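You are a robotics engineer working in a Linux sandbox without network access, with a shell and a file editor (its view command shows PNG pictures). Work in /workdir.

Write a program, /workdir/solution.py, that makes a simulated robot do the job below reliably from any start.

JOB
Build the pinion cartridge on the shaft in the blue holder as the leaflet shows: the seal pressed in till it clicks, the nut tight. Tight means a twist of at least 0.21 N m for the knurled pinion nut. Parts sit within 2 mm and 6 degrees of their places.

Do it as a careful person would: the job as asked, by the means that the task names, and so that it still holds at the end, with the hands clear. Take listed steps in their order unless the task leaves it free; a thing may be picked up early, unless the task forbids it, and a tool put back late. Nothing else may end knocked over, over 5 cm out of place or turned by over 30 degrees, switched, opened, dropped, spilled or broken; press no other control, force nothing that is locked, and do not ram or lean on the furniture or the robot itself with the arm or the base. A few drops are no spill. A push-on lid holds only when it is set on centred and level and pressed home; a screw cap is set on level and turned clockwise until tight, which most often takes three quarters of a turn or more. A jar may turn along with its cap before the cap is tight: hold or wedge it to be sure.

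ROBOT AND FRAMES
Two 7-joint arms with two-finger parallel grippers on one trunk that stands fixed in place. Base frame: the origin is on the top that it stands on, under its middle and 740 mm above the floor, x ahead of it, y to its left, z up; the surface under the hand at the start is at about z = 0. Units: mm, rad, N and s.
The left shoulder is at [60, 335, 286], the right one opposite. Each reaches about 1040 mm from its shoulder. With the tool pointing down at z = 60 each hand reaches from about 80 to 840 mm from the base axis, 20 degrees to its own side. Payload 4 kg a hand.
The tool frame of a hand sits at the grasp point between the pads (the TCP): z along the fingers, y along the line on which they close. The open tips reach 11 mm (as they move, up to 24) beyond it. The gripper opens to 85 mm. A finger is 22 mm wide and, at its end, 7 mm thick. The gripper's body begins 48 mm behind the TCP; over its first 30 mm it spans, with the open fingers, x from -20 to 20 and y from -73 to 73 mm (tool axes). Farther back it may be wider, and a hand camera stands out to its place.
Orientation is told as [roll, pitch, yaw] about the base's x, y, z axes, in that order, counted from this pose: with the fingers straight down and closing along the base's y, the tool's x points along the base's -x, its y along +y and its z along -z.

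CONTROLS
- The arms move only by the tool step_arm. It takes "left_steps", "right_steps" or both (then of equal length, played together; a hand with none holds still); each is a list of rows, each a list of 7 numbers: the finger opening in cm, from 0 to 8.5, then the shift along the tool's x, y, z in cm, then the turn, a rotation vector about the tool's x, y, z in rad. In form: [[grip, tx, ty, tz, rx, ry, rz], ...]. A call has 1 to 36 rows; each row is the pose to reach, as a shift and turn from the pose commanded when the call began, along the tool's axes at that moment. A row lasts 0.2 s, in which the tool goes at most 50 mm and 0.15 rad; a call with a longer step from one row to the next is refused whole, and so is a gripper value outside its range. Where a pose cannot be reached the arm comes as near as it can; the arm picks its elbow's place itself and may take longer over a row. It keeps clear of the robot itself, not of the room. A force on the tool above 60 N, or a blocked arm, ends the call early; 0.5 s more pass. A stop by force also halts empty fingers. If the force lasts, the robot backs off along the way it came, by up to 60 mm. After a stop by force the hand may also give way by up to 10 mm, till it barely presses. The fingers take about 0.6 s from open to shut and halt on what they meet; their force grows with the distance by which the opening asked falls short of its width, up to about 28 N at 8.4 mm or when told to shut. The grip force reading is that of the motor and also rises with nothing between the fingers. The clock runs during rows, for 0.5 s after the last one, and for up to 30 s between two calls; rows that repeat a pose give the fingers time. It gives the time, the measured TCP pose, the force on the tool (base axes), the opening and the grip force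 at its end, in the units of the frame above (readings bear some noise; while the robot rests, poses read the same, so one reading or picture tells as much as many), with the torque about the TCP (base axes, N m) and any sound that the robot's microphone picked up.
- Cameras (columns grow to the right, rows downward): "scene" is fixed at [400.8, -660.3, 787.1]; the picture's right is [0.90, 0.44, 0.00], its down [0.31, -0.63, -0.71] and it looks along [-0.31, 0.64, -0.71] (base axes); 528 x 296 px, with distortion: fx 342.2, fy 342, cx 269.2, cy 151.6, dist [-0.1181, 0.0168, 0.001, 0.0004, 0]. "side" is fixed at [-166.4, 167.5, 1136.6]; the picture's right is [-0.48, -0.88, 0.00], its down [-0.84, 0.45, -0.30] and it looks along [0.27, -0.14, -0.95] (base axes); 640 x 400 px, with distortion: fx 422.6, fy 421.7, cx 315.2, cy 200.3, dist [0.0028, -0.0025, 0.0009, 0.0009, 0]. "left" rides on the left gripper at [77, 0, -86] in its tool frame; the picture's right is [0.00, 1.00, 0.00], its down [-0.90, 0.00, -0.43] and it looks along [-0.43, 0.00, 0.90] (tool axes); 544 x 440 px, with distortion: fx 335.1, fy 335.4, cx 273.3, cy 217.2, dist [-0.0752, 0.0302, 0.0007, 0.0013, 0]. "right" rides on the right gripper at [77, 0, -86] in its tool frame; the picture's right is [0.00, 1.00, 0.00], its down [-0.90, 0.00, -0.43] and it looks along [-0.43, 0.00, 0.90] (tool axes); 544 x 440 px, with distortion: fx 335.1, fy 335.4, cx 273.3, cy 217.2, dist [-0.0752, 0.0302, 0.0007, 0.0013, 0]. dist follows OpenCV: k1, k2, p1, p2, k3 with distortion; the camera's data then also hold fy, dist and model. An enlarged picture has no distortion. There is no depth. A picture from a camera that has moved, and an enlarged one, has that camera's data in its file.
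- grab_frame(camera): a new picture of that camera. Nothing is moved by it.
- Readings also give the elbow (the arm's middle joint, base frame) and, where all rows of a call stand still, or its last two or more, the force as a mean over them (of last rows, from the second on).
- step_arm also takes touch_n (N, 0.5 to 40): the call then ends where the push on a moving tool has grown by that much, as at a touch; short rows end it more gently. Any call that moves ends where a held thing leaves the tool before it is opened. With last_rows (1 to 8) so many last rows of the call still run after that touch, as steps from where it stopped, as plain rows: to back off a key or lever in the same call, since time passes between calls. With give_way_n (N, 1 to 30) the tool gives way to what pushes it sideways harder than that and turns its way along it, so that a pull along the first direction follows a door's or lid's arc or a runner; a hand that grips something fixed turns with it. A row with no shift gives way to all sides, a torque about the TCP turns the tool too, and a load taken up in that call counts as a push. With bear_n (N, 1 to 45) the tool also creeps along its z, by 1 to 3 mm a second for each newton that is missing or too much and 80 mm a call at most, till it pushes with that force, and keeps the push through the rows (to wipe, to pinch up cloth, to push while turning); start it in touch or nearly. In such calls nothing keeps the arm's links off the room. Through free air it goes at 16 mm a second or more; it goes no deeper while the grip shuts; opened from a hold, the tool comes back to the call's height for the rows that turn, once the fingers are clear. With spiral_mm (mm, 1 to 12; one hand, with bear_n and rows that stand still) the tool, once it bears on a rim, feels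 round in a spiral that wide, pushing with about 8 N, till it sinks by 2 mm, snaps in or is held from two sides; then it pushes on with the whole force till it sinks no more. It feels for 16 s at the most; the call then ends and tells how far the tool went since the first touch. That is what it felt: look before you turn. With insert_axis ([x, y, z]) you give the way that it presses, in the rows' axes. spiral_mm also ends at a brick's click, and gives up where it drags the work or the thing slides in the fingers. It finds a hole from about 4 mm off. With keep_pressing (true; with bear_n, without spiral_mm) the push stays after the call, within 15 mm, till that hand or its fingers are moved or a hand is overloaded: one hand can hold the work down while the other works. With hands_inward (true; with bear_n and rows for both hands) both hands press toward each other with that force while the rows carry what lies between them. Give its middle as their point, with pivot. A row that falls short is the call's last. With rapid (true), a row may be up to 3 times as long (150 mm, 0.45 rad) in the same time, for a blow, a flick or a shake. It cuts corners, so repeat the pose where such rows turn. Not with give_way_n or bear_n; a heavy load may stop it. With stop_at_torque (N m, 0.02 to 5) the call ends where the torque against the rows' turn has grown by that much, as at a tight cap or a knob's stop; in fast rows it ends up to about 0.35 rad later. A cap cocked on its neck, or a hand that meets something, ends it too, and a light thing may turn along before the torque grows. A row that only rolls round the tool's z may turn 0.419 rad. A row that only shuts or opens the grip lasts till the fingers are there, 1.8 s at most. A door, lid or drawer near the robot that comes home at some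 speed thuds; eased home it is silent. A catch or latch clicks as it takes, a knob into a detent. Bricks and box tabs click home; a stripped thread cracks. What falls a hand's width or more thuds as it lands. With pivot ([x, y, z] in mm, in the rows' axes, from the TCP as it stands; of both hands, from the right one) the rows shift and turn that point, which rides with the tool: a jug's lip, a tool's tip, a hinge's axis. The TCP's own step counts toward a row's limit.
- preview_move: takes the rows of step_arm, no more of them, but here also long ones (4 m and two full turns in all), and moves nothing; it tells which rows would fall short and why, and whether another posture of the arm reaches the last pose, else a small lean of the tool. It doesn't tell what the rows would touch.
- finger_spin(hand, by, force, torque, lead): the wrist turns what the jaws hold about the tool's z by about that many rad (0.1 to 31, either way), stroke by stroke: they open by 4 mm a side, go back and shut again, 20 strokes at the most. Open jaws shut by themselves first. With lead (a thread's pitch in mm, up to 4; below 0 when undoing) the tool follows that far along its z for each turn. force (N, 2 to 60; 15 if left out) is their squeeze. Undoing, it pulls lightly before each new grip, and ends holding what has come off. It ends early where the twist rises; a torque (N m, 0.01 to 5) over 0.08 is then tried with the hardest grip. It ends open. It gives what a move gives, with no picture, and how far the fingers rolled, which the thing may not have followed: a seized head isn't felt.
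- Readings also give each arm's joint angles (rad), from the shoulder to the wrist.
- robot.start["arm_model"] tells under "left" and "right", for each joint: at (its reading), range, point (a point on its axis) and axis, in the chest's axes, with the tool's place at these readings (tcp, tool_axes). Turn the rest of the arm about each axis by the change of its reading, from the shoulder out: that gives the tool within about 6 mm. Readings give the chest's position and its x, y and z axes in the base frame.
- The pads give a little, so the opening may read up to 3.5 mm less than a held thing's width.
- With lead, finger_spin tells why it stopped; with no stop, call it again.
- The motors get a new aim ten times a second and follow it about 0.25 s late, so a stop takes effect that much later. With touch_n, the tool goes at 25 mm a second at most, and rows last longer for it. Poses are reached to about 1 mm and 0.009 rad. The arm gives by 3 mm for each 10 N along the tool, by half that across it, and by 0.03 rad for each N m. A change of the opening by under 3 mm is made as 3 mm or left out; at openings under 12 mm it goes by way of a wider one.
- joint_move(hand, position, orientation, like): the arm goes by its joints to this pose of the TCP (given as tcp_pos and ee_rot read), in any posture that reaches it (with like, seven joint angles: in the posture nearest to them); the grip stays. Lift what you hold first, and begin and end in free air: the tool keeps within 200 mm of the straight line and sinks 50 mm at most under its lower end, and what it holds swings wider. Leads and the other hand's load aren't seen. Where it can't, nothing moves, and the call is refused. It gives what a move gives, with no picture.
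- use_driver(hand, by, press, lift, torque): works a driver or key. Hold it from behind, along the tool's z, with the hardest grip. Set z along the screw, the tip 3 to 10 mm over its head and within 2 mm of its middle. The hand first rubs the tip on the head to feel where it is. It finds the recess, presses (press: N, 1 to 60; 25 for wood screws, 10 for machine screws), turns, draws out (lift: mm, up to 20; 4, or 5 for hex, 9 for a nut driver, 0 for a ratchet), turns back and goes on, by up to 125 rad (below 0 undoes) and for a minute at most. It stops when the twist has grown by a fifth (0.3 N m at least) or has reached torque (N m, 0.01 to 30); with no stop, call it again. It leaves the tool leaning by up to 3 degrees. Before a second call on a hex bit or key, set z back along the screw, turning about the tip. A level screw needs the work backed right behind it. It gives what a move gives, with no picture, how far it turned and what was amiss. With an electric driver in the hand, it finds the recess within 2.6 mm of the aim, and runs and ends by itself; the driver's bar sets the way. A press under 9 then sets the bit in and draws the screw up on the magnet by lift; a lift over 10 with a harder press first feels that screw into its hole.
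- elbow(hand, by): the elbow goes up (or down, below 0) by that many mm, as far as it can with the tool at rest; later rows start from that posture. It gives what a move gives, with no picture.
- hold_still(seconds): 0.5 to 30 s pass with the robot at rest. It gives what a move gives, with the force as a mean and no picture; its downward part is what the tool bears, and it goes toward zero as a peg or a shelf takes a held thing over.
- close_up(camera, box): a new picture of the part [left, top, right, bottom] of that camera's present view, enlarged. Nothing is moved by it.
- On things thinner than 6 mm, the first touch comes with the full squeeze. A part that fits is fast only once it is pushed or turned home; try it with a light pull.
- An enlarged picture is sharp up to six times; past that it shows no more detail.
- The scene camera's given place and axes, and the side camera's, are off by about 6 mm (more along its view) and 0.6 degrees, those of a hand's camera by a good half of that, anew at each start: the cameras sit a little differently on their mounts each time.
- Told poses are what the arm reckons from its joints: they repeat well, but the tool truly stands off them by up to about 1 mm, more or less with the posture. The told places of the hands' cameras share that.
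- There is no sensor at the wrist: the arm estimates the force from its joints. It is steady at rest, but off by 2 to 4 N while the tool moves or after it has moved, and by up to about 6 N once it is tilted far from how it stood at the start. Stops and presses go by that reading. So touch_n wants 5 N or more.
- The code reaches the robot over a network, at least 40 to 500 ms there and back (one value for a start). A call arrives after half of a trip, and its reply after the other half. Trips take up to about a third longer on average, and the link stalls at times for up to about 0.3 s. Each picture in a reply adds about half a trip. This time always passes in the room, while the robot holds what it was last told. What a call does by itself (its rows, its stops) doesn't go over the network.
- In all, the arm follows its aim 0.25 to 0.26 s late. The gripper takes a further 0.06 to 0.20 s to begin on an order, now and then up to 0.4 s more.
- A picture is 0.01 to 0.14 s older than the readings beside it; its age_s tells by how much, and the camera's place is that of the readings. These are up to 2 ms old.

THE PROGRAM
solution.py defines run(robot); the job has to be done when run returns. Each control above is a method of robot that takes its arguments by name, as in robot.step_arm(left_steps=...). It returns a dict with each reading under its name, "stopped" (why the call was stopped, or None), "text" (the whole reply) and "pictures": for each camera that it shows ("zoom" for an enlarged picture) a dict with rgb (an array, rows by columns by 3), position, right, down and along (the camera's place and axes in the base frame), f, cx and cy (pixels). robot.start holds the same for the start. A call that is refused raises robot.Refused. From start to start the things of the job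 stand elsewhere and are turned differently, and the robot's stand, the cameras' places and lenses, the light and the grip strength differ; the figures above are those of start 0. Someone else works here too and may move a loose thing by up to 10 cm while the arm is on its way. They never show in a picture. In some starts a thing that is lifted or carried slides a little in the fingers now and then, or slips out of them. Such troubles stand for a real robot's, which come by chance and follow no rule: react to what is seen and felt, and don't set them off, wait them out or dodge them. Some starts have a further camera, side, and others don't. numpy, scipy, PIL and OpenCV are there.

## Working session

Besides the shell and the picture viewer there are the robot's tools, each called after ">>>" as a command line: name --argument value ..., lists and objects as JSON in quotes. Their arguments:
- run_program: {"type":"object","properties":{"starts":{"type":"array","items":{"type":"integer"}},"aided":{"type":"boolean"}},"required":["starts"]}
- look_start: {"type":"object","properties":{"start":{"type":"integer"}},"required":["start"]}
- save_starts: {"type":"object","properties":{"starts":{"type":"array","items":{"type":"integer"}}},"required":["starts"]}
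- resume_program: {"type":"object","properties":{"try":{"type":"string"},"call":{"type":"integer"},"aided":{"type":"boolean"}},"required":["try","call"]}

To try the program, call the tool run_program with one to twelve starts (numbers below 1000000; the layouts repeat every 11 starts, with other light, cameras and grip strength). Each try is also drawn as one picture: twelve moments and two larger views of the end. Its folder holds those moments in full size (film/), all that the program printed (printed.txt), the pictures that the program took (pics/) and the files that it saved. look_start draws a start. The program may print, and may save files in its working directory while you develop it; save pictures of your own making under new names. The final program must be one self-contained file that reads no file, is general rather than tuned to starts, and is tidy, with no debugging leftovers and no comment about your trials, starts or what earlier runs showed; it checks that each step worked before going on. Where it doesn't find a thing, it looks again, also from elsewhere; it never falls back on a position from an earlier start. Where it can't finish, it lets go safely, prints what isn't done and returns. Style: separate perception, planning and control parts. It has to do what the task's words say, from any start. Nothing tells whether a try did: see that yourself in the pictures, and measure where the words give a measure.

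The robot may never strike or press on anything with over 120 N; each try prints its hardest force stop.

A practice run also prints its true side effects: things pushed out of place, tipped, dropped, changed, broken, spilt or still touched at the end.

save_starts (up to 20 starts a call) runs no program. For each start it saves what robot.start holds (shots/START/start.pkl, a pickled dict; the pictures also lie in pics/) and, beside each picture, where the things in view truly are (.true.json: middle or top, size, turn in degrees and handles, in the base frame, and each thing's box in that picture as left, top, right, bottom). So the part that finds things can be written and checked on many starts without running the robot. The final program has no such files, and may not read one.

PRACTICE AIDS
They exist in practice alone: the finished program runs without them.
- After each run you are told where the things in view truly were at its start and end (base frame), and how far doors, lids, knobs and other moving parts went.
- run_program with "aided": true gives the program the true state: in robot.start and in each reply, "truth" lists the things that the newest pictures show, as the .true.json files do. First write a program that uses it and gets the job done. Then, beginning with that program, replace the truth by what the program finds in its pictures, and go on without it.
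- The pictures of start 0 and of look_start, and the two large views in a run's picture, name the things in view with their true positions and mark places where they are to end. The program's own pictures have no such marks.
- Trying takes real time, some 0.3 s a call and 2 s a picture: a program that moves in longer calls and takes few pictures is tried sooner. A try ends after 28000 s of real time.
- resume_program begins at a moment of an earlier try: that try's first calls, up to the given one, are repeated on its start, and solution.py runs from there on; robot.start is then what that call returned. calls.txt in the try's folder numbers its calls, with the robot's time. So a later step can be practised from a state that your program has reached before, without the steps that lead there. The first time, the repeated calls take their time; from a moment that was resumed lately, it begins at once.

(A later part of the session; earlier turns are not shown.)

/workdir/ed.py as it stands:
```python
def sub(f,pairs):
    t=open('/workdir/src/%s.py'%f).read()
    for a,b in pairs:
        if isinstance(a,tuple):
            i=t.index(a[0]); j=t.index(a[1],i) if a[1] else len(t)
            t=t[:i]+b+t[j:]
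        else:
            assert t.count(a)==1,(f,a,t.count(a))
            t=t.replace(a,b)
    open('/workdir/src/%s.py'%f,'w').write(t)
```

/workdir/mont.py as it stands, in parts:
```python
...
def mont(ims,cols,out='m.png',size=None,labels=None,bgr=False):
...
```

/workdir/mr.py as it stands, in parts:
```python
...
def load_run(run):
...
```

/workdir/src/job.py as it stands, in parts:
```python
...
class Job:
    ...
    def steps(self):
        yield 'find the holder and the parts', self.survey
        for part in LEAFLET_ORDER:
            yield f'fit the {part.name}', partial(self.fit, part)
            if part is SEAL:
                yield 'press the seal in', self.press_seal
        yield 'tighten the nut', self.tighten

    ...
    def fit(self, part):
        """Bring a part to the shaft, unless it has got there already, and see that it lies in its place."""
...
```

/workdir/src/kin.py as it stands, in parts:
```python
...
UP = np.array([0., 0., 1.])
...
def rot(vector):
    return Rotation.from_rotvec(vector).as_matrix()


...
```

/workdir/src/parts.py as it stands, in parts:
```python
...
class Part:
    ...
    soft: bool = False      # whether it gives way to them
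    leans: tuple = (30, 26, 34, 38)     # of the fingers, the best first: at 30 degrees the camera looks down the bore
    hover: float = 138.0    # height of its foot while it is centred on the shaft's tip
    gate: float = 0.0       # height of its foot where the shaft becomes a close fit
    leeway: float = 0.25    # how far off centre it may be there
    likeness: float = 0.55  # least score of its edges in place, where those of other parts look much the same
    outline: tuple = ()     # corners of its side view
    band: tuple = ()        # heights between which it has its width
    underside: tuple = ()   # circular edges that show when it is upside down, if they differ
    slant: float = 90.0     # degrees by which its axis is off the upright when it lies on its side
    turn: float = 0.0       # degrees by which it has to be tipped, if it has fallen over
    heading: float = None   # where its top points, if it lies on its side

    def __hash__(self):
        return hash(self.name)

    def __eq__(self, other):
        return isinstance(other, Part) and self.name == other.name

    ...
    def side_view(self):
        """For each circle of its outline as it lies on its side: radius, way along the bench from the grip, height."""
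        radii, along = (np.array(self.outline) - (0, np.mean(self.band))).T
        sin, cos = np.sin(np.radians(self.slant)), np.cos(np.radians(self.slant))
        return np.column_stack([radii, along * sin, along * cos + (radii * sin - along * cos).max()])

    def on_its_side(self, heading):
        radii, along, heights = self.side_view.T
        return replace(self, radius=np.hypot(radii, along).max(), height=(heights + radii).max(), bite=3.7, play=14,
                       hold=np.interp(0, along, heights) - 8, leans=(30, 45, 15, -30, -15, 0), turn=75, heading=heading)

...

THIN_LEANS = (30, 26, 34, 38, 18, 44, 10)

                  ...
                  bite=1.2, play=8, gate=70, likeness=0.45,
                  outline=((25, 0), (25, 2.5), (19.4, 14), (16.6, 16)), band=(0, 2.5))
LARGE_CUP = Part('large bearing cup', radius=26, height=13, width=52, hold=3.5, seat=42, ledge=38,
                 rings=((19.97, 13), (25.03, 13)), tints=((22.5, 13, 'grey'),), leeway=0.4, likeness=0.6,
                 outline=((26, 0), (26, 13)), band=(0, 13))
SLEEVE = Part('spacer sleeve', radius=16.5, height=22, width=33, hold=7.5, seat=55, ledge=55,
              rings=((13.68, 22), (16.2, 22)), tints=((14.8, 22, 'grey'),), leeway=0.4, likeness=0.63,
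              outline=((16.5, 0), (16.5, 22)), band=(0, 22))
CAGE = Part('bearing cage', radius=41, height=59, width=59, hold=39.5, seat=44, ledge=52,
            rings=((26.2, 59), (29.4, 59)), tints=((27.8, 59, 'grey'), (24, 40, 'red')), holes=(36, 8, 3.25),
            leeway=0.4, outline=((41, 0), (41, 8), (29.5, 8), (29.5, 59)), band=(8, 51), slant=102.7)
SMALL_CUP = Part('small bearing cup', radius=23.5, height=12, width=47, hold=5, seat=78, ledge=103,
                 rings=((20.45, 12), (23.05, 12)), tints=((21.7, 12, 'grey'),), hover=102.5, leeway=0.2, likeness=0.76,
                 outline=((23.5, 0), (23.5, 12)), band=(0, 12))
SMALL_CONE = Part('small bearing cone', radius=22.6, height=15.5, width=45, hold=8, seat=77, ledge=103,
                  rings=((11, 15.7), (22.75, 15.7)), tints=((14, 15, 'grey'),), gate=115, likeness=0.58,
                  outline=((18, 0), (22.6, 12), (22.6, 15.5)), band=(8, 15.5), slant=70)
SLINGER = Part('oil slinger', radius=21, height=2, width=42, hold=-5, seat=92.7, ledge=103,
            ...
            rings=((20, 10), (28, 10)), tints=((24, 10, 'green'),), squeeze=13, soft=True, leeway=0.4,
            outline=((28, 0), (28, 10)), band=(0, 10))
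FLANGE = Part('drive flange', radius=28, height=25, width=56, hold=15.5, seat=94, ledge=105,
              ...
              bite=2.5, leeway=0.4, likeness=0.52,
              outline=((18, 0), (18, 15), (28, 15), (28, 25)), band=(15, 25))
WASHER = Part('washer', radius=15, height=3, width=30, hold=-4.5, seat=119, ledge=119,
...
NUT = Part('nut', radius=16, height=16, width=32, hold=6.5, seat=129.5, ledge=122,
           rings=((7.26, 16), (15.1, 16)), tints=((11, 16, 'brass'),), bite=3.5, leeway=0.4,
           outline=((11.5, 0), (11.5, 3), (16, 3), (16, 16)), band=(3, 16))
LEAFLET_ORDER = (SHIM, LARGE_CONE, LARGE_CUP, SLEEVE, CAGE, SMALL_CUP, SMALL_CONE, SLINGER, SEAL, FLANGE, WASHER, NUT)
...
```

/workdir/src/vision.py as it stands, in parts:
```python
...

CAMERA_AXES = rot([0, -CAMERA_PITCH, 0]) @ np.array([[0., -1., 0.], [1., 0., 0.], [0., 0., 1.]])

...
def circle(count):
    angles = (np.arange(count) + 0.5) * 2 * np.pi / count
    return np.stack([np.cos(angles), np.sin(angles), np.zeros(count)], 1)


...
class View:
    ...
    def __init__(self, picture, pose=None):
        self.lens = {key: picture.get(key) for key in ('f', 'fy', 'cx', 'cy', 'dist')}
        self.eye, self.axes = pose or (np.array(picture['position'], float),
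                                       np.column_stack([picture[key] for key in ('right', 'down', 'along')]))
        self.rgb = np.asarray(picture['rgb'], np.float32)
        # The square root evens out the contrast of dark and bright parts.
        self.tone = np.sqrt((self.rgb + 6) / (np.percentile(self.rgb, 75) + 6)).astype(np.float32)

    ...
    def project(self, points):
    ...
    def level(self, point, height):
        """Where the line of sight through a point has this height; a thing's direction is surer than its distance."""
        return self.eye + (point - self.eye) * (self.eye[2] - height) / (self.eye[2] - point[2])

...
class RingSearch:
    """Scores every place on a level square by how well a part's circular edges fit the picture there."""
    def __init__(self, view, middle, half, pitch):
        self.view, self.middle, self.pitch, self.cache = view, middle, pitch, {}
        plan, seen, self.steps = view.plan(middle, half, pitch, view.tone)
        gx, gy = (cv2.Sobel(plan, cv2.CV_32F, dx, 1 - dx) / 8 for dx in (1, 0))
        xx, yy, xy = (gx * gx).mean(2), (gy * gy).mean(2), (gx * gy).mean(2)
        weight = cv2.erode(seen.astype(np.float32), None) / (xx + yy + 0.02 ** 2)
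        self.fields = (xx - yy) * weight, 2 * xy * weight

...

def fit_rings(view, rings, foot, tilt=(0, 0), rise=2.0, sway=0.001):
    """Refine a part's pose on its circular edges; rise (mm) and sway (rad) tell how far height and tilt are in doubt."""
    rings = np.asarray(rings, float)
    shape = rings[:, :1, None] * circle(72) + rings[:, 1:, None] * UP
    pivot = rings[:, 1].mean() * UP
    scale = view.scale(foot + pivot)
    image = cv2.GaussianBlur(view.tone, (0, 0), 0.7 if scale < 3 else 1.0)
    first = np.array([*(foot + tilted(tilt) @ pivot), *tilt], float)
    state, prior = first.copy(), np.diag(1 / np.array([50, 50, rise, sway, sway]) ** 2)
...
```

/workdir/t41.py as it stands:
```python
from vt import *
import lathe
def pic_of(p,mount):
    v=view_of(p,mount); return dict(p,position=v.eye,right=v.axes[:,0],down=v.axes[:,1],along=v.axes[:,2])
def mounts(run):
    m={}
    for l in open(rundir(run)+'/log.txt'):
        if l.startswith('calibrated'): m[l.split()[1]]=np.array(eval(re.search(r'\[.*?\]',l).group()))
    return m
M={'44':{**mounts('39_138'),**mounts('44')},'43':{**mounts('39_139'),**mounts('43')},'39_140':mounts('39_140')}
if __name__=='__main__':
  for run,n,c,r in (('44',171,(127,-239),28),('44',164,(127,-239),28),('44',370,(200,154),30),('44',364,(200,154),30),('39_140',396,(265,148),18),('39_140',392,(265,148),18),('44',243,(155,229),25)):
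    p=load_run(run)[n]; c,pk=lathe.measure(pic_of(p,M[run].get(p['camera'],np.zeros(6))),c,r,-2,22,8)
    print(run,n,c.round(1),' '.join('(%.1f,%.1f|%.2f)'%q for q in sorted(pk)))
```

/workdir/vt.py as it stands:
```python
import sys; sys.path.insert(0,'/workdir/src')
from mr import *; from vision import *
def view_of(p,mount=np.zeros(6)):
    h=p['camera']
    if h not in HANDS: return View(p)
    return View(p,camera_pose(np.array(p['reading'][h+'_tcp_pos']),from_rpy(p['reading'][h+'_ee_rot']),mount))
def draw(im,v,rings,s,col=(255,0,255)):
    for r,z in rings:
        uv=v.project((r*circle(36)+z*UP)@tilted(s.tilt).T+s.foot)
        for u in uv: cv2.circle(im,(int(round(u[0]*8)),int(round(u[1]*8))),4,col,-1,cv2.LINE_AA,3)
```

```bash
cd /workdir && python3 - <<'E'
from ed import sub
sub('parts',[
("    underside: tuple = ()   # circular edges that show when it is upside down, if they differ\n",
 "    underside: tuple = ()   # circular edges that show when it is upside down, if they differ\n    colour: str = 'grey'    # of its underside and its flank\n"),
(("    def on_its_side(self, heading):","THIN_LEANS"),'''    def on_its_side(self):
        radii, along, heights = self.side_view.T
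        middle = np.interp(0, along, heights)
        return replace(self, radius=np.hypot(radii, along).max(), height=(heights + radii).max(), hold=middle - 8,
                       bite=3.7, play=14, leans=(30, 45, 15, -30, -15, 0), turn=75, heading=0.0,
                       tints=((3, middle + self.width / 2, self.colour),))

    def upside_down(self):
        radius, level = max(self.outline)
        return replace(self, rings=self.underside, width=2 * radius, hold=max(self.height - level - 5, 3),
                       bite=2, play=min(14, 85 - 2 * radius), leans=(-47,), turn=112,
                       tints=((*np.mean(self.underside[:2], 0), self.colour),))

    def after_a_fall(self):
        """The ways in which it can come to lie."""
        return [self] + ([self.upside_down()] if self.underside else []) + ([self.on_its_side()] if self.outline else [])


'''),
("outline=((25, 0), (25, 2.5), (19.4, 14), (16.6, 16)), band=(0, 2.5))","outline=((25, 0), (25, 2.5), (19.4, 14), (16.6, 16)), band=(0, 2.5),\n                  underside=((13.5, 16), (24.9, 16)))"),
("outline=((26, 0), (26, 13)), band=(0, 13))","outline=((26, 0), (26, 13)), band=(0, 13), underside=((22.95, 13), (25.4, 13)))"),
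("band=(8, 51), slant=102.7)","band=(8, 51), slant=102.7,\n            underside=((26.2, 59), (40.9, 59)), colour='red')"),
("outline=((23.5, 0), (23.5, 12)), band=(0, 12))","outline=((23.5, 0), (23.5, 12)), band=(0, 12), underside=((17.6, 12), (22.6, 12)))"),
("outline=((18, 0), (22.6, 12), (22.6, 15.5)), band=(8, 15.5), slant=70)","outline=((15.3, 0), (17.4, 2), (22.6, 13), (22.6, 15.5)), band=(8, 15.5), slant=65,\n                  underside=((10.7, 15.5), (15.3, 15.5), (17.4, 13.5)))"),
("outline=((28, 0), (28, 10)), band=(0, 10))","outline=((25, 0), (25, 7), (28, 7), (28, 10)), band=(0, 10),\n            underside=((16.2, 12.5), (24.15, 12.5), (27.9, 5.3)), colour='green')"),
("outline=((18, 0), (18, 15), (28, 15), (28, 25)), band=(15, 25))","outline=((18, 0), (18, 15), (28, 15), (28, 25)), band=(15, 25), slant=56,\n              underside=((10.45, 25), (16, 25), (27.75, 10)))"),
("outline=((11.5, 0), (11.5, 3), (16, 3), (16, 16)), band=(3, 16))","outline=((12, 0), (12, 4), (16, 4), (16, 16)), band=(4, 16),\n           underside=((7.8, 16), (11.7, 16)), colour='brass')"),
])
sub('vision',[
("""def fit_rings(view""",'''def silhouette(search, part, heading):
    """The edge of a part that lies on its side in the middle of the search, as kernels for the search's fields."""
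    radii, along, heights = part.side_view.T
    axes = rot(heading * UP) @ rot([0, np.radians(part.slant), 0])
    middles = search.middle * [1, 1, 0] + np.outer(along, rot(heading * UP)[:, 0]) + np.outer(heights, UP)
    rims = search.view.level(middles[:, None] + radii[:, None, None] * circle(36) @ axes.T, search.middle[2])
    rims = (rims - search.middle)[..., :2] / search.pitch
    half = int(np.abs(rims).max()) + 3
    mask = np.zeros((6 * half + 3,) * 2, np.uint8)
    for pair in zip(rims, rims[1:]):
        cv2.fillConvexPoly(mask, cv2.convexHull(np.round(3 * (np.vstack(pair) + half) + 1).astype(np.int32)), 1)
    gy, gx = np.gradient(cv2.GaussianBlur(mask.astype(np.float32), (0, 0), 1.8))
    gx, gy = gx[1::3, 1::3], gy[1::3, 1::3]
    return [wave / (gx * gx + gy * gy).sum() for wave in (gx * gx - gy * gy, 2 * gx * gy)]


def locate_lying(view, part, near, within, pitch, headings):
    """The best fit of a part on its side within this distance of near: its score, its foot and its heading."""
    middle = np.append(near[:2], part.height / 2)
    search, fits = RingSearch(view, middle, within + 1.4 * part.radius, pitch), []
    inside = np.abs(np.meshgrid(search.steps, search.steps)).max(0) <= within
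    for heading in headings:
        score = inside * sum(map(cv2.filter2D, search.fields, (-1, -1), silhouette(search, part, heading)))
        row, column = np.unravel_index(score.argmax(), score.shape)
        fits.append((score.max(), np.array([near[0] + search.steps[column], near[1] + search.steps[row], 0]), heading))
    return max(fits, key=lambda fit: fit[0])


def fit_rings(view'''),
("        return self.eye + (point - self.eye) * (self.eye[2] - height) / (self.eye[2] - point[2])","        return self.eye + (point - self.eye) * (self.eye[2] - height) / (self.eye[2] - point[..., 2:])"),
])
E
cat > t42.py <<'E'
from t41 import *
import time
NAMES = dict(zip(LEAFLET_ORDER, ['brass depth shim', 'large bearing cone', 'large bearing cup', 'black spacer sleeve', 'red bearing cage', 'small bearing cup', 'small bearing cone', 'black oil slinger', 'green oil seal', 'splined drive flange', 'pinion washer', 'knurled pinion nut']))
M['39_139']=mounts('39_139')
R={r:load_run(r) for r in ('43','44','39_139','39_140')}
def get(run,n):
    p=R[run][n]; return p,view_of(p,M[run].get(p['camera'],np.zeros(6)))
def truth(p,part):
    return next((t for t in p['truth'] if t['name']==NAMES[part]),None)
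H=np.radians(np.arange(0,360,15))
if __name__=='__main__':
  for run,ns,part in (('43',(126,132),NUT),('43',(199,206),SLEEVE),('43',(274,280),LARGE_CUP),('43',(367,371,386,390),SMALL_CUP),('43',(437,441,454,459),CAGE),('44',(327,337),SMALL_CUP)):
    for n in ns:
        p,v=get(run,n); t=truth(p,part); l=part.on_its_side(); t0=time.time()
        s,f,h=locate_lying(v,l,np.array(t['centre'])+[4,-3,0],14,l.radius/25,H)
        s2,f2,h2=locate_lying(v,l,f,3,l.radius/50,h+np.radians(np.arange(-9,10,3)))
        s3,f3,h3=locate_lying(v,l,f,6,l.radius/50,h+np.pi+np.radians(np.arange(-9,10,3)))
        print(run,n,part.name,t['centre'],t['yaw'],'| %.2f'%s,f.round(1),round(np.degrees(h)),'| %.2f'%s2,f2.round(1),round(np.degrees(h2)),'| flipped %.2f'%s3,'%.1fs'%(time.time()-t0))
  for run,ns,part in (('43',(125,),NUT),('43',(198,),SLEEVE),('43',(273,),LARGE_CUP),('43',(366,385),SMALL_CUP),('43',(436,453),CAGE),('44',(326,336),SMALL_CUP),('39_139',(460,463,475),NUT)):
    for n in ns:
        p,v=get(run,n); t=truth(p,part); l=part.on_its_side(); t0=time.time()
        if not t: continue
        tiles=np.mgrid[-400:401:100,-400:401:100,0:1].reshape(3,-1).T+v.eye*[1,1,0]
        tiles=tiles[v.inside(v.project(tiles),-20)]
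        fits=sorted([locate_lying(v,l,c,51,l.radius/18,H) for c in tiles],key=lambda f:-f[0])
        print(run,n,part.name,len(tiles),'%.1fs'%(time.time()-t0),*['%.2f%s'%(s,'*' if np.linalg.norm((f-t['centre'])[:2])<10 else '') for s,f,h in fits[:8]])
E
python3 t42.py
```

```text
43 126 nut [188.0, 277.0, 16.0] -100.0 | 0.69 [189.9 278.1   0. ] 345 | 0.74 [190.3 277.8   0. ] 351 | flipped 0.53 0.2s
43 132 nut [188.0, 277.0, 16.0] -100.0 | 0.55 [189.9 276.7   0. ] 345 | 0.68 [189.6 276.7   0. ] 351 | flipped 0.49 0.2s
43 199 spacer sleeve [205.0, -328.0, 16.0] -61.0 | 0.93 [ 204.2 -327.8    0. ] 30 | 0.77 [ 204.2 -327.8    0. ] 30 | flipped 0.77 0.2s
43 206 spacer sleeve [205.0, -328.0, 16.0] -61.0 | 0.84 [ 205.  -327.8    0. ] 30 | 0.71 [ 205.4 -327.8    0. ] 30 | flipped 0.71 0.2s
43 274 large bearing cup [192.0, -208.0, 26.0] -69.0 | 0.32 [ 188.5 -197.1    0. ] 15 | 0.32 [ 189.  -198.7    0. ] 18 | flipped 0.36 0.2s
43 280 large bearing cup [192.0, -208.0, 26.0] -69.0 | 0.41 [ 192.8 -214.2    0. ] 15 | 0.37 [ 192.2 -211.5    0. ] 18 | flipped 0.42 0.2s
43 367 small bearing cup [169.0, 91.0, 24.0] -60.0 | 0.58 [169.1  92.9   0. ] 30 | 0.58 [169.6  92.4   0. ] 30 | flipped 0.58 0.2s
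43 371 small bearing cup [169.0, 91.0, 24.0] -60.0 | 0.49 [170.1  89.9   0. ] 30 | 0.48 [169.1  91.4   0. ] 30 | flipped 0.48 0.2s
43 386 small bearing cup [286.0, -67.0, 23.0] -71.0 | 0.42 [287.1 -67.1   0. ] 15 | 0.49 [286.6 -67.6   0. ] 18 | flipped 0.49 0.2s
43 390 small bearing cup [286.0, -67.0, 23.0] -71.0 | 0.34 [286.1 -64.2   0. ] 15 | 0.40 [285.1 -64.2   0. ] 18 | flipped 0.42 0.2s
43 437 bearing cage [72.0, -159.0, 35.0] -38.0 | 0.74 [  72. -160.    0.] 30 | 0.75 [  72. -160.    0.] 27 | flipped 0.24 0.2s
43 441 bearing cage [72.0, -159.0, 35.0] -38.0 | 0.84 [  72. -160.    0.] 30 | 0.85 [  72. -159.    0.] 27 | flipped 0.42 0.2s
43 454 bearing cage [70.0, -163.0, 35.0] -48.0 | 0.56 [  72. -164.    0.] 30 | 0.60 [  70. -164.    0.] 24 | flipped 0.23 0.2s
43 459 bearing cage [70.0, -163.0, 35.0] -48.0 | 0.65 [  70. -164.    0.] 30 | 0.85 [  70. -163.    0.] 24 | flipped 0.35 0.2s
44 327 small bearing cup [65.0, -32.0, 23.0] -1.0 | 0.56 [ 65.1 -32.1   0. ] 90 | 0.63 [ 65.1 -32.1   0. ] 87 | flipped 0.63 0.2s
44 337 small bearing cup [65.0, -32.0, 23.0] -1.0 | 0.49 [ 60.3 -32.1   0. ] 90 | 0.44 [ 63.2 -32.1   0. ] 90 | flipped 0.52 0.2s
43 125 nut 42 5.4s 0.73 0.58* 0.49 0.48* 0.47 0.46 0.46 0.46
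43 198 spacer sleeve 42 4.8s 0.86* 0.65 0.62 0.49 0.48 0.46 0.46 0.39
43 273 large bearing cup 46 4.5s 0.90 0.87 0.73 0.73 0.66 0.64 0.53 0.47*
43 366 small bearing cup 38 3.9s 0.76 0.59* 0.56 0.51 0.49 0.49 0.48 0.44
43 385 small bearing cup 43 4.3s 0.72 0.63 0.56 0.55 0.53 0.53 0.50 0.49
43 436 bearing cage 55 4.4s 0.83* 0.41 0.40 0.39 0.38 0.37 0.37 0.37
43 453 bearing cage 41 3.2s 0.67* 0.49* 0.48 0.47 0.45 0.42 0.40 0.40
44 326 small bearing cup 43 4.4s 0.75 0.75 0.69 0.68 0.63 0.59 0.59 0.57
44 336 small bearing cup 34 3.5s 0.59 0.58* 0.56 0.56 0.54 0.54 0.49 0.48
39_139 460 nut 39 4.9s 0.60 0.59 0.56* 0.54 0.52 0.50 0.47 0.44
39_139 463 nut 47 3.5s 0.63* 0.57 0.56 0.47 0.47 0.46 0.46 0.43
39_139 475 nut 48 3.8s 0.64* 0.54 0.52 0.47 0.47 0.46 0.46 0.43
```

```bash
cd /workdir && python3 - <<'E'
from ed import sub
sub('vision',[
(("def silhouette(","def locate_lying"),'''def lying_edges(search, part, heading):
    """The edges that show of a part lying on its side in the middle of the search, as kernels for the search's fields."""
    radii, along, heights = part.side_view.T
    axes = rot(heading * UP) @ rot([0, np.radians(part.slant), 0])
    middles = search.middle * [1, 1, 0] + np.outer(along, rot(heading * UP)[:, 0]) + np.outer(heights, UP)
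    spokes = circle(120) @ axes.T
    rims = middles[:, None] + radii[:, None, None] * spokes
    facing = ((search.view.eye - rims) * spokes).sum(-1)
    lines = [(rim[:-1], rim[1:], (side[1:] > 0) | (k == (search.view.eye - rim[0]) @ axes[:, 2] > 0) * (len(rims) - 1))
             for k, (rim, side) in enumerate(zip(rims, facing))]
    return lines


''')])
t=open('/workdir/src/vision.py').read()
i=t.index('def lying_edges'); j=t.index('def locate_lying')
t=t[:i]+'''def lying_edges(search, part, heading):
    """The edges that show of a part lying on its side in the middle of the search, as kernels for the search's fields."""
    view, (radii, along, heights) = search.view, part.side_view.T
    axes = rot(heading * UP) @ rot([0, np.radians(part.slant), 0])
    middles = search.middle * [1, 1, 0] + np.outer(along, rot(heading * UP)[:, 0]) + np.outer(heights, UP)
    spokes = circle(160) @ axes.T
    rims = middles[:, None] + radii[:, None, None] * spokes
    shows = ((view.eye - rims) * spokes).sum(-1) > 0
    grazing = np.roll(shows, 1, 1)[0] != shows[0]
    flanks = np.linspace(rims[:-1, grazing], rims[1:, grazing], 40)[:, np.diff(along) > 1]
    shows[[0, -1]] |= ((view.eye - middles[[0, -1]]) @ axes[:, 2] * [-1, 1] > 0)[:, None]
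    ends = [np.vstack([np.roll(rims, k, 1)[shows], flanks[k:39 + k].reshape(-1, 3)]) for k in (0, 1)]
    a, b = ((view.level(points, search.middle[2]) - search.middle)[:, :2] @ [1, 1j] / search.pitch for points in ends)
    weights = np.abs(b - a) * np.where(np.arange(len(a)) < shows.sum(), 1, FLANK_WEIGHT)
    half = int(np.abs(a).max()) + 2
    across, down = (np.maximum(1 - np.abs(v[:, None] / 2 - np.arange(-half, half + 1)), 0) for v in ((a + b).real, (a + b).imag))
    kernel = -(down.T * (weights * np.exp(2j * np.angle(b - a)))) @ across / weights.sum()
    return kernel.real.astype(np.float32), kernel.imag.astype(np.float32)


'''+t[j:]
t=t.replace("silhouette(search, part, heading)","lying_edges(search, part, heading)").replace("CAMERA_AXES = rot","FLANK_WEIGHT = 2.0\nCAMERA_AXES = rot")
open('/workdir/src/vision.py','w').write(t)
E
python3 t42.py
```

```text
43 126 nut [188.0, 277.0, 16.0] -100.0 | 0.45 [190.6 278.1   0. ] 345 | 0.57 [190.3 277.8   0. ] 351 | flipped 0.40 0.3s
43 132 nut [188.0, 277.0, 16.0] -100.0 | 0.56 [189.3 276.7   0. ] 345 | 0.72 [189.6 276.7   0. ] 351 | flipped 0.45 0.3s
43 199 spacer sleeve [205.0, -328.0, 16.0] -61.0 | 0.87 [ 205.  -327.8    0. ] 30 | 0.76 [ 204.2 -327.8    0. ] 30 | flipped 0.76 0.2s
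43 206 spacer sleeve [205.0, -328.0, 16.0] -61.0 | 0.80 [ 205.  -327.8    0. ] 30 | 0.67 [ 205.4 -327.8    0. ] 30 | flipped 0.68 0.2s
43 274 large bearing cup [192.0, -208.0, 26.0] -69.0 | 0.35 [ 188.5 -198.1    0. ] 195 | 0.31 [ 188.5 -197.6    0. ] 195 | flipped 0.33 0.2s
43 280 large bearing cup [192.0, -208.0, 26.0] -69.0 | 0.38 [ 192.8 -213.1    0. ] 195 | 0.37 [ 192.8 -211.     0. ] 201 | flipped 0.44 0.2s
43 367 small bearing cup [169.0, 91.0, 24.0] -60.0 | 0.55 [169.1  92.9   0. ] 210 | 0.54 [169.6  92.4   0. ] 210 | flipped 0.54 0.2s
43 371 small bearing cup [169.0, 91.0, 24.0] -60.0 | 0.53 [169.1  90.9   0. ] 210 | 0.52 [169.6  90.4   0. ] 210 | flipped 0.52 0.2s
43 386 small bearing cup [286.0, -67.0, 23.0] -71.0 | 0.42 [284.2 -60.3   0. ] 15 | 0.41 [285.1 -61.8   0. ] 18 | flipped 0.41 0.2s
43 390 small bearing cup [286.0, -67.0, 23.0] -71.0 | 0.34 [291.  -83.6   0. ] 195 | 0.34 [291.9 -83.6   0. ] 198 | flipped 0.34 0.2s
43 437 bearing cage [72.0, -159.0, 35.0] -38.0 | 0.66 [  72. -160.    0.] 30 | 0.72 [  72. -160.    0.] 27 | flipped 0.21 0.2s
43 441 bearing cage [72.0, -159.0, 35.0] -38.0 | 0.62 [  72. -160.    0.] 30 | 0.63 [  72. -160.    0.] 27 | flipped 0.28 0.2s
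43 454 bearing cage [70.0, -163.0, 35.0] -48.0 | 0.53 [  70. -164.    0.] 30 | 0.57 [  69. -164.    0.] 24 | flipped 0.20 0.2s
43 459 bearing cage [70.0, -163.0, 35.0] -48.0 | 0.55 [  70. -164.    0.] 30 | 0.76 [  69. -163.    0.] 24 | flipped 0.24 0.2s
44 327 small bearing cup [65.0, -32.0, 23.0] -1.0 | 0.61 [ 65.1 -32.1   0. ] 90 | 0.61 [ 65.1 -32.1   0. ] 87 | flipped 0.62 0.2s
44 337 small bearing cup [65.0, -32.0, 23.0] -1.0 | 0.50 [ 61.2 -31.1   0. ] 270 | 0.42 [ 64.1 -31.6   0. ] 267 | flipped 0.48 0.2s
43 125 nut 42 5.8s 0.57 0.40* 0.40 0.39* 0.39 0.37 0.35 0.34
43 198 spacer sleeve 42 3.8s 0.80* 0.49 0.48 0.46 0.45 0.42 0.41 0.39
43 273 large bearing cup 46 3.6s 0.79 0.76 0.61 0.58 0.58 0.47 0.45* 0.43
43 366 small bearing cup 38 3.2s 0.59 0.53* 0.51 0.49 0.45 0.39 0.39 0.38
43 385 small bearing cup 43 4.2s 0.59 0.51 0.49 0.48 0.48 0.47* 0.45 0.42
43 436 bearing cage 55 4.7s 0.64* 0.43 0.42 0.41 0.37 0.37 0.36 0.35
43 453 bearing cage 41 3.3s 0.58* 0.47 0.42 0.39 0.38* 0.36 0.36 0.35
44 326 small bearing cup 43 4.0s 0.70 0.68 0.60 0.56 0.56 0.50 0.47 0.47
44 336 small bearing cup 34 3.1s 0.58* 0.45 0.44 0.44 0.44 0.41 0.41 0.41
39_139 460 nut 39 4.5s 0.46* 0.42 0.39 0.39 0.38 0.35 0.35 0.35
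39_139 463 nut 47 5.6s 0.47* 0.42 0.38 0.36 0.36 0.36 0.33 0.32
39_139 475 nut 48 5.9s 0.41* 0.39 0.36 0.36 0.36 0.33 0.33 0.33
```

```bash
cd /workdir && cat > t43.py <<'E'
from t42 import *
ims=[]
for run,n,part,h in (('43',274,LARGE_CUP,20),('43',280,LARGE_CUP,20),('43',371,SMALL_CUP,30),('43',390,SMALL_CUP,19),('43',126,NUT,-10),('43',132,NUT,-10)):
    p,v=get(run,n); t=truth(p,part); l=part.on_its_side(); c=np.array(t['centre']); c[:2]+=2*(part is NUT)*np.array([np.cos(np.radians(h)),np.sin(np.radians(h))])
    c[2]=l.height/2
    s=RingSearch(v,c,1.5*l.radius,l.radius/40); k=lying_edges(s,l,np.radians(h))
    plan=v.plan(c,1.5*l.radius,l.radius/40,v.rgb)[0]
    e=np.hypot(*s.fields); K=np.zeros_like(e); m=(len(e)-len(k[0]))//2; K[m:m+len(k[0]),m:m+len(k[0])]=np.hypot(*k)
    ims+=[plan.astype(np.uint8),np.dstack([255*e,np.minimum(K/K.max()*500,255),255*e]).astype(np.uint8)]
mont(ims,4,size=(400,400))
E
python3 t43.py
```

```text
(no output)
```

View /workdir/m.png

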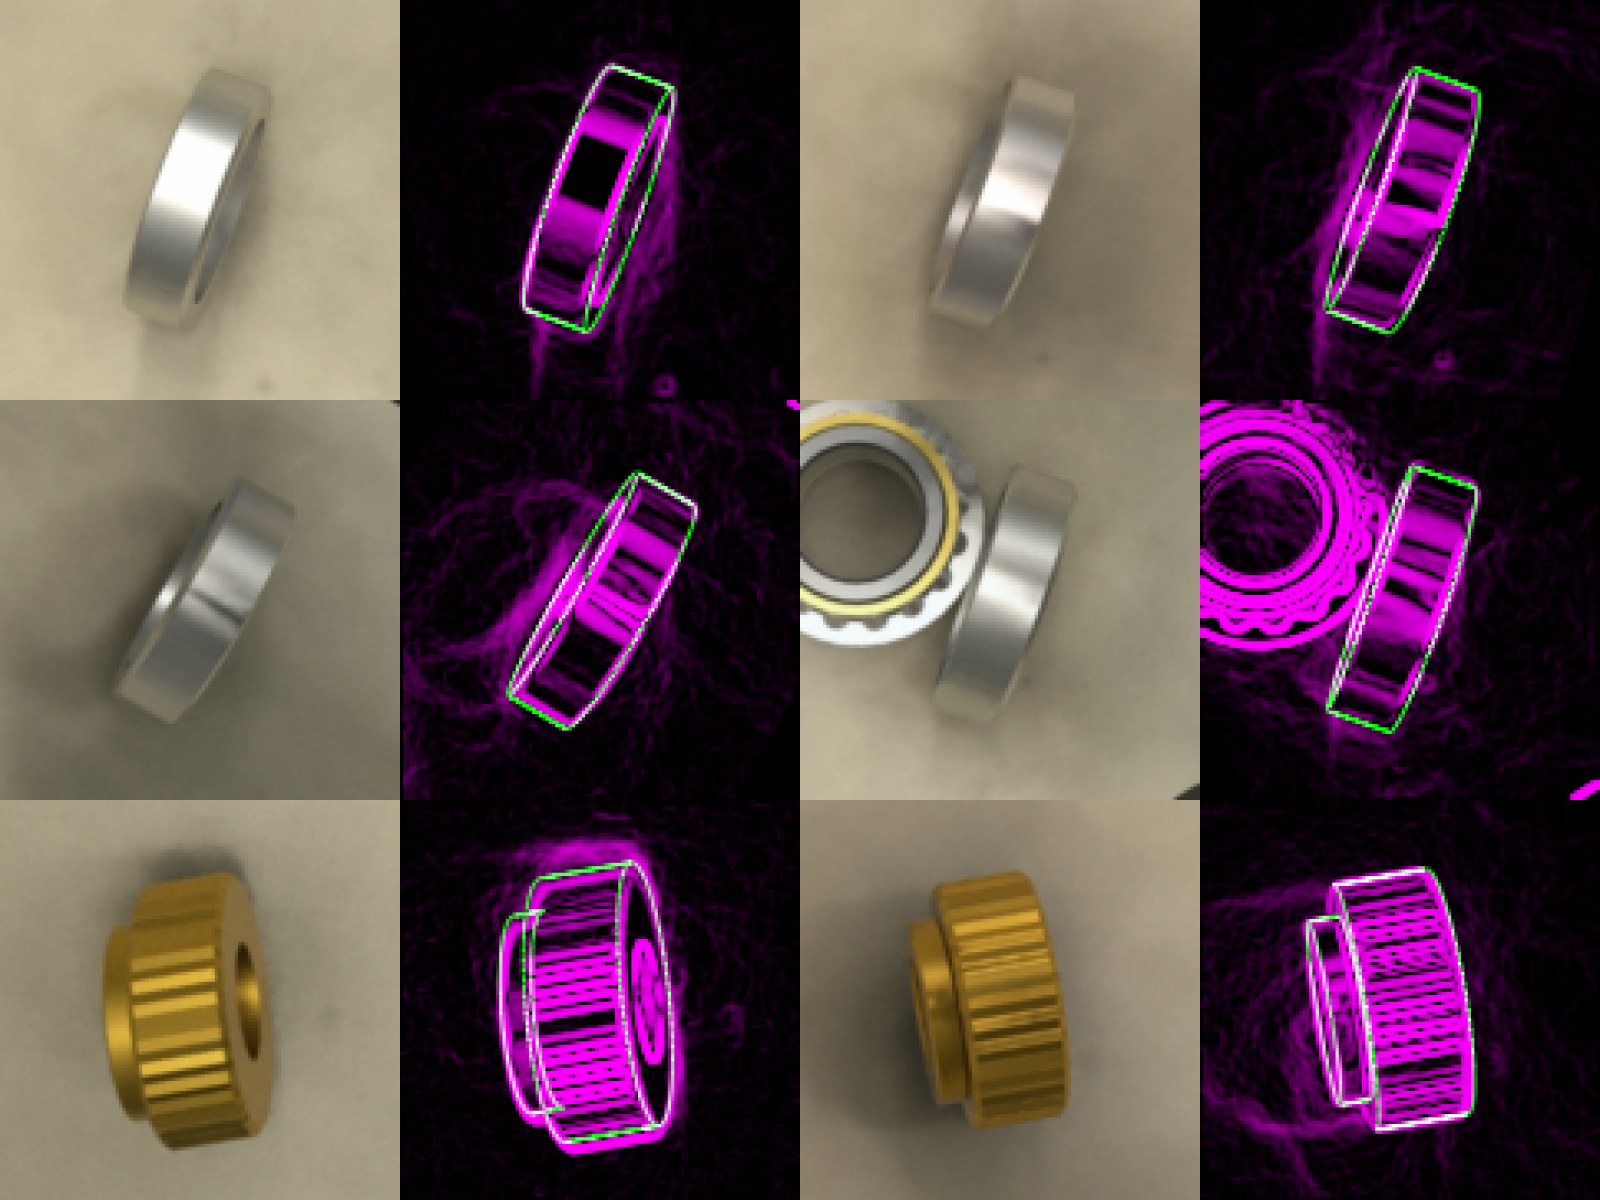

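```bash
cd /workdir && cp src/vision.py /tmp/vision_arcs.py && python3 - <<'E'
from ed import sub
sub('vision',[("def __init__(self, view, middle, half, pitch):","def __init__(self, view, middle, half, pitch, faint=0.02):"),("(xx + yy + 0.02 ** 2)","(xx + yy + faint ** 2)"),
("RingSearch(view, middle, within + 1.4 * part.radius, pitch), []","RingSearch(view, middle, within + 1.4 * part.radius, pitch, FAINT), []")])
E
cat > t44.py <<'E'
from t42 import *
import vision
def silhouette(search, part, heading):
    radii, along, heights = part.side_view.T
    axes = rot(heading * UP) @ rot([0, np.radians(part.slant), 0])
    middles = search.middle * [1, 1, 0] + np.outer(along, rot(heading * UP)[:, 0]) + np.outer(heights, UP)
    rims = search.view.level(middles[:, None] + radii[:, None, None] * circle(36) @ axes.T, search.middle[2])
    rims = (rims - search.middle)[..., :2] / search.pitch
    half = int(np.abs(rims).max()) + 3
    mask = np.zeros((6 * half + 3,) * 2, np.uint8)
    for pair in zip(rims, rims[1:]):
        cv2.fillConvexPoly(mask, cv2.convexHull(np.round(3 * (np.vstack(pair) + half) + 1).astype(np.int32)), 1)
    gy, gx = np.gradient(cv2.GaussianBlur(mask.astype(np.float32), (0, 0), 1.8))
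    gx, gy = gx[1::3, 1::3], gy[1::3, 1::3]
    return [wave / (gx * gx + gy * gy).sum() for wave in (gx * gx - gy * gy, 2 * gx * gy)]
arcs=vision.lying_edges
cases=(('43',(126,132),NUT),('43',(199,206),SLEEVE),('43',(274,280),LARGE_CUP),('43',(367,371,386,390),SMALL_CUP),('43',(437,441,454,459),CAGE),('44',(327,337),SMALL_CUP))
negs=[(r,n) for r in ('39_139','39_140') for n,p in R[r].items() if p['tag'].startswith('scan')][::4]
for name,fn,fw in (('sil',silhouette,1),('arcs',arcs,1),('arcs2',arcs,2)):
  for faint in (0.02,0.008,0.003):
    vision.lying_edges=fn; vision.FAINT=faint; vision.FLANK_WEIGHT=fw; out=[]
    for run,ns,part in cases:
      for n in ns:
        p,v=get(run,n); t=truth(p,part); l=part.on_its_side()
        s,f,h=locate_lying(v,l,np.array(t['centre'])+[4,-3,0],14,l.radius/30,np.radians(np.arange(0,360,7.5)))
        out.append('%.2f/%.0f'%(s,np.linalg.norm((f-t['centre'])[:2])))
    ng=[]
    for part in (NUT,SLEEVE,SMALL_CUP,CAGE):
        l=part.on_its_side(); b=[]
        for run,n in negs:
            p,v=get(run,n); ray=v.axes@[(272-p['cx'])/p['f'],(220-p['cy'])/p['f'],1]; c=v.level(v.eye+ray,15)
            b.append(locate_lying(v,l,c,14,l.radius/30,H)[0])
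        ng.append('%.2f,%.2f'%tuple(sorted(b)[-2:]))
    print(name,faint,*out,'| neg',len(negs),*ng)
E
python3 t44.py
```

```text
sil 0.02 0.78/2 0.66/2 0.91/1 0.80/0 0.46/1 0.46/2 0.59/2 0.50/1 0.39/2 0.41/5 0.73/1 0.82/1 0.59/1 0.79/1 0.52/1 0.45/1 | neg 32 0.68,0.69 0.70,0.71 0.61,0.61 0.45,0.49
sil 0.008 0.87/2 0.76/2 0.97/1 0.88/0 0.65/1 0.66/1 0.73/2 0.65/1 0.52/7 0.55/1 0.78/1 0.89/1 0.65/1 0.85/1 0.62/1 0.58/4 | neg 32 0.76,0.78 0.78,0.79 0.67,0.68 0.51,0.54
sil 0.003 0.90/2 0.80/2 0.98/1 0.91/0 0.75/1 0.74/1 0.76/2 0.72/1 0.57/6 0.63/2 0.79/1 0.90/1 0.67/1 0.86/1 0.68/4 0.66/4 | neg 32 0.83,0.84 0.82,0.83 0.71,0.72 0.56,0.57
arcs 0.02 0.54/2 0.65/2 0.83/0 0.76/0 0.47/1 0.47/1 0.55/1 0.56/1 0.40/6 0.43/2 0.64/2 0.58/1 0.56/1 0.67/2 0.57/0 0.52/1 | neg 32 0.46,0.47 0.46,0.49 0.48,0.49 0.40,0.47
arcs 0.008 0.61/2 0.74/2 0.91/0 0.84/0 0.66/1 0.64/1 0.70/1 0.70/1 0.52/6 0.55/1 0.71/2 0.67/1 0.64/1 0.74/2 0.67/0 0.63/1 | neg 32 0.54,0.55 0.56,0.58 0.58,0.58 0.47,0.53
arcs 0.003 0.63/2 0.76/2 0.92/0 0.86/0 0.74/1 0.72/7 0.76/0 0.76/1 0.56/6 0.61/1 0.72/2 0.70/1 0.66/1 0.76/2 0.70/0 0.69/4 | neg 32 0.59,0.61 0.61,0.63 0.62,0.62 0.51,0.56
arcs2 0.02 0.55/2 0.66/2 0.85/1 0.75/0 0.45/1 0.44/1 0.55/1 0.55/1 0.41/1 0.41/1 0.67/2 0.61/1 0.57/1 0.72/2 0.57/0 0.50/1 | neg 32 0.49,0.49 0.51,0.53 0.51,0.51 0.40,0.47
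arcs2 0.008 0.63/2 0.74/2 0.92/0 0.85/0 0.64/1 0.60/1 0.69/1 0.69/1 0.53/6 0.55/1 0.74/2 0.70/1 0.65/1 0.77/2 0.66/0 0.60/3 | neg 32 0.56,0.57 0.59,0.61 0.59,0.61 0.47,0.54
arcs2 0.003 0.64/2 0.76/2 0.94/0 0.87/0 0.73/1 0.69/7 0.75/2 0.75/1 0.58/6 0.63/1 0.75/2 0.72/1 0.67/1 0.79/2 0.69/0 0.67/4 | neg 32 0.60,0.61 0.64,0.65 0.64,0.65 0.53,0.58
```

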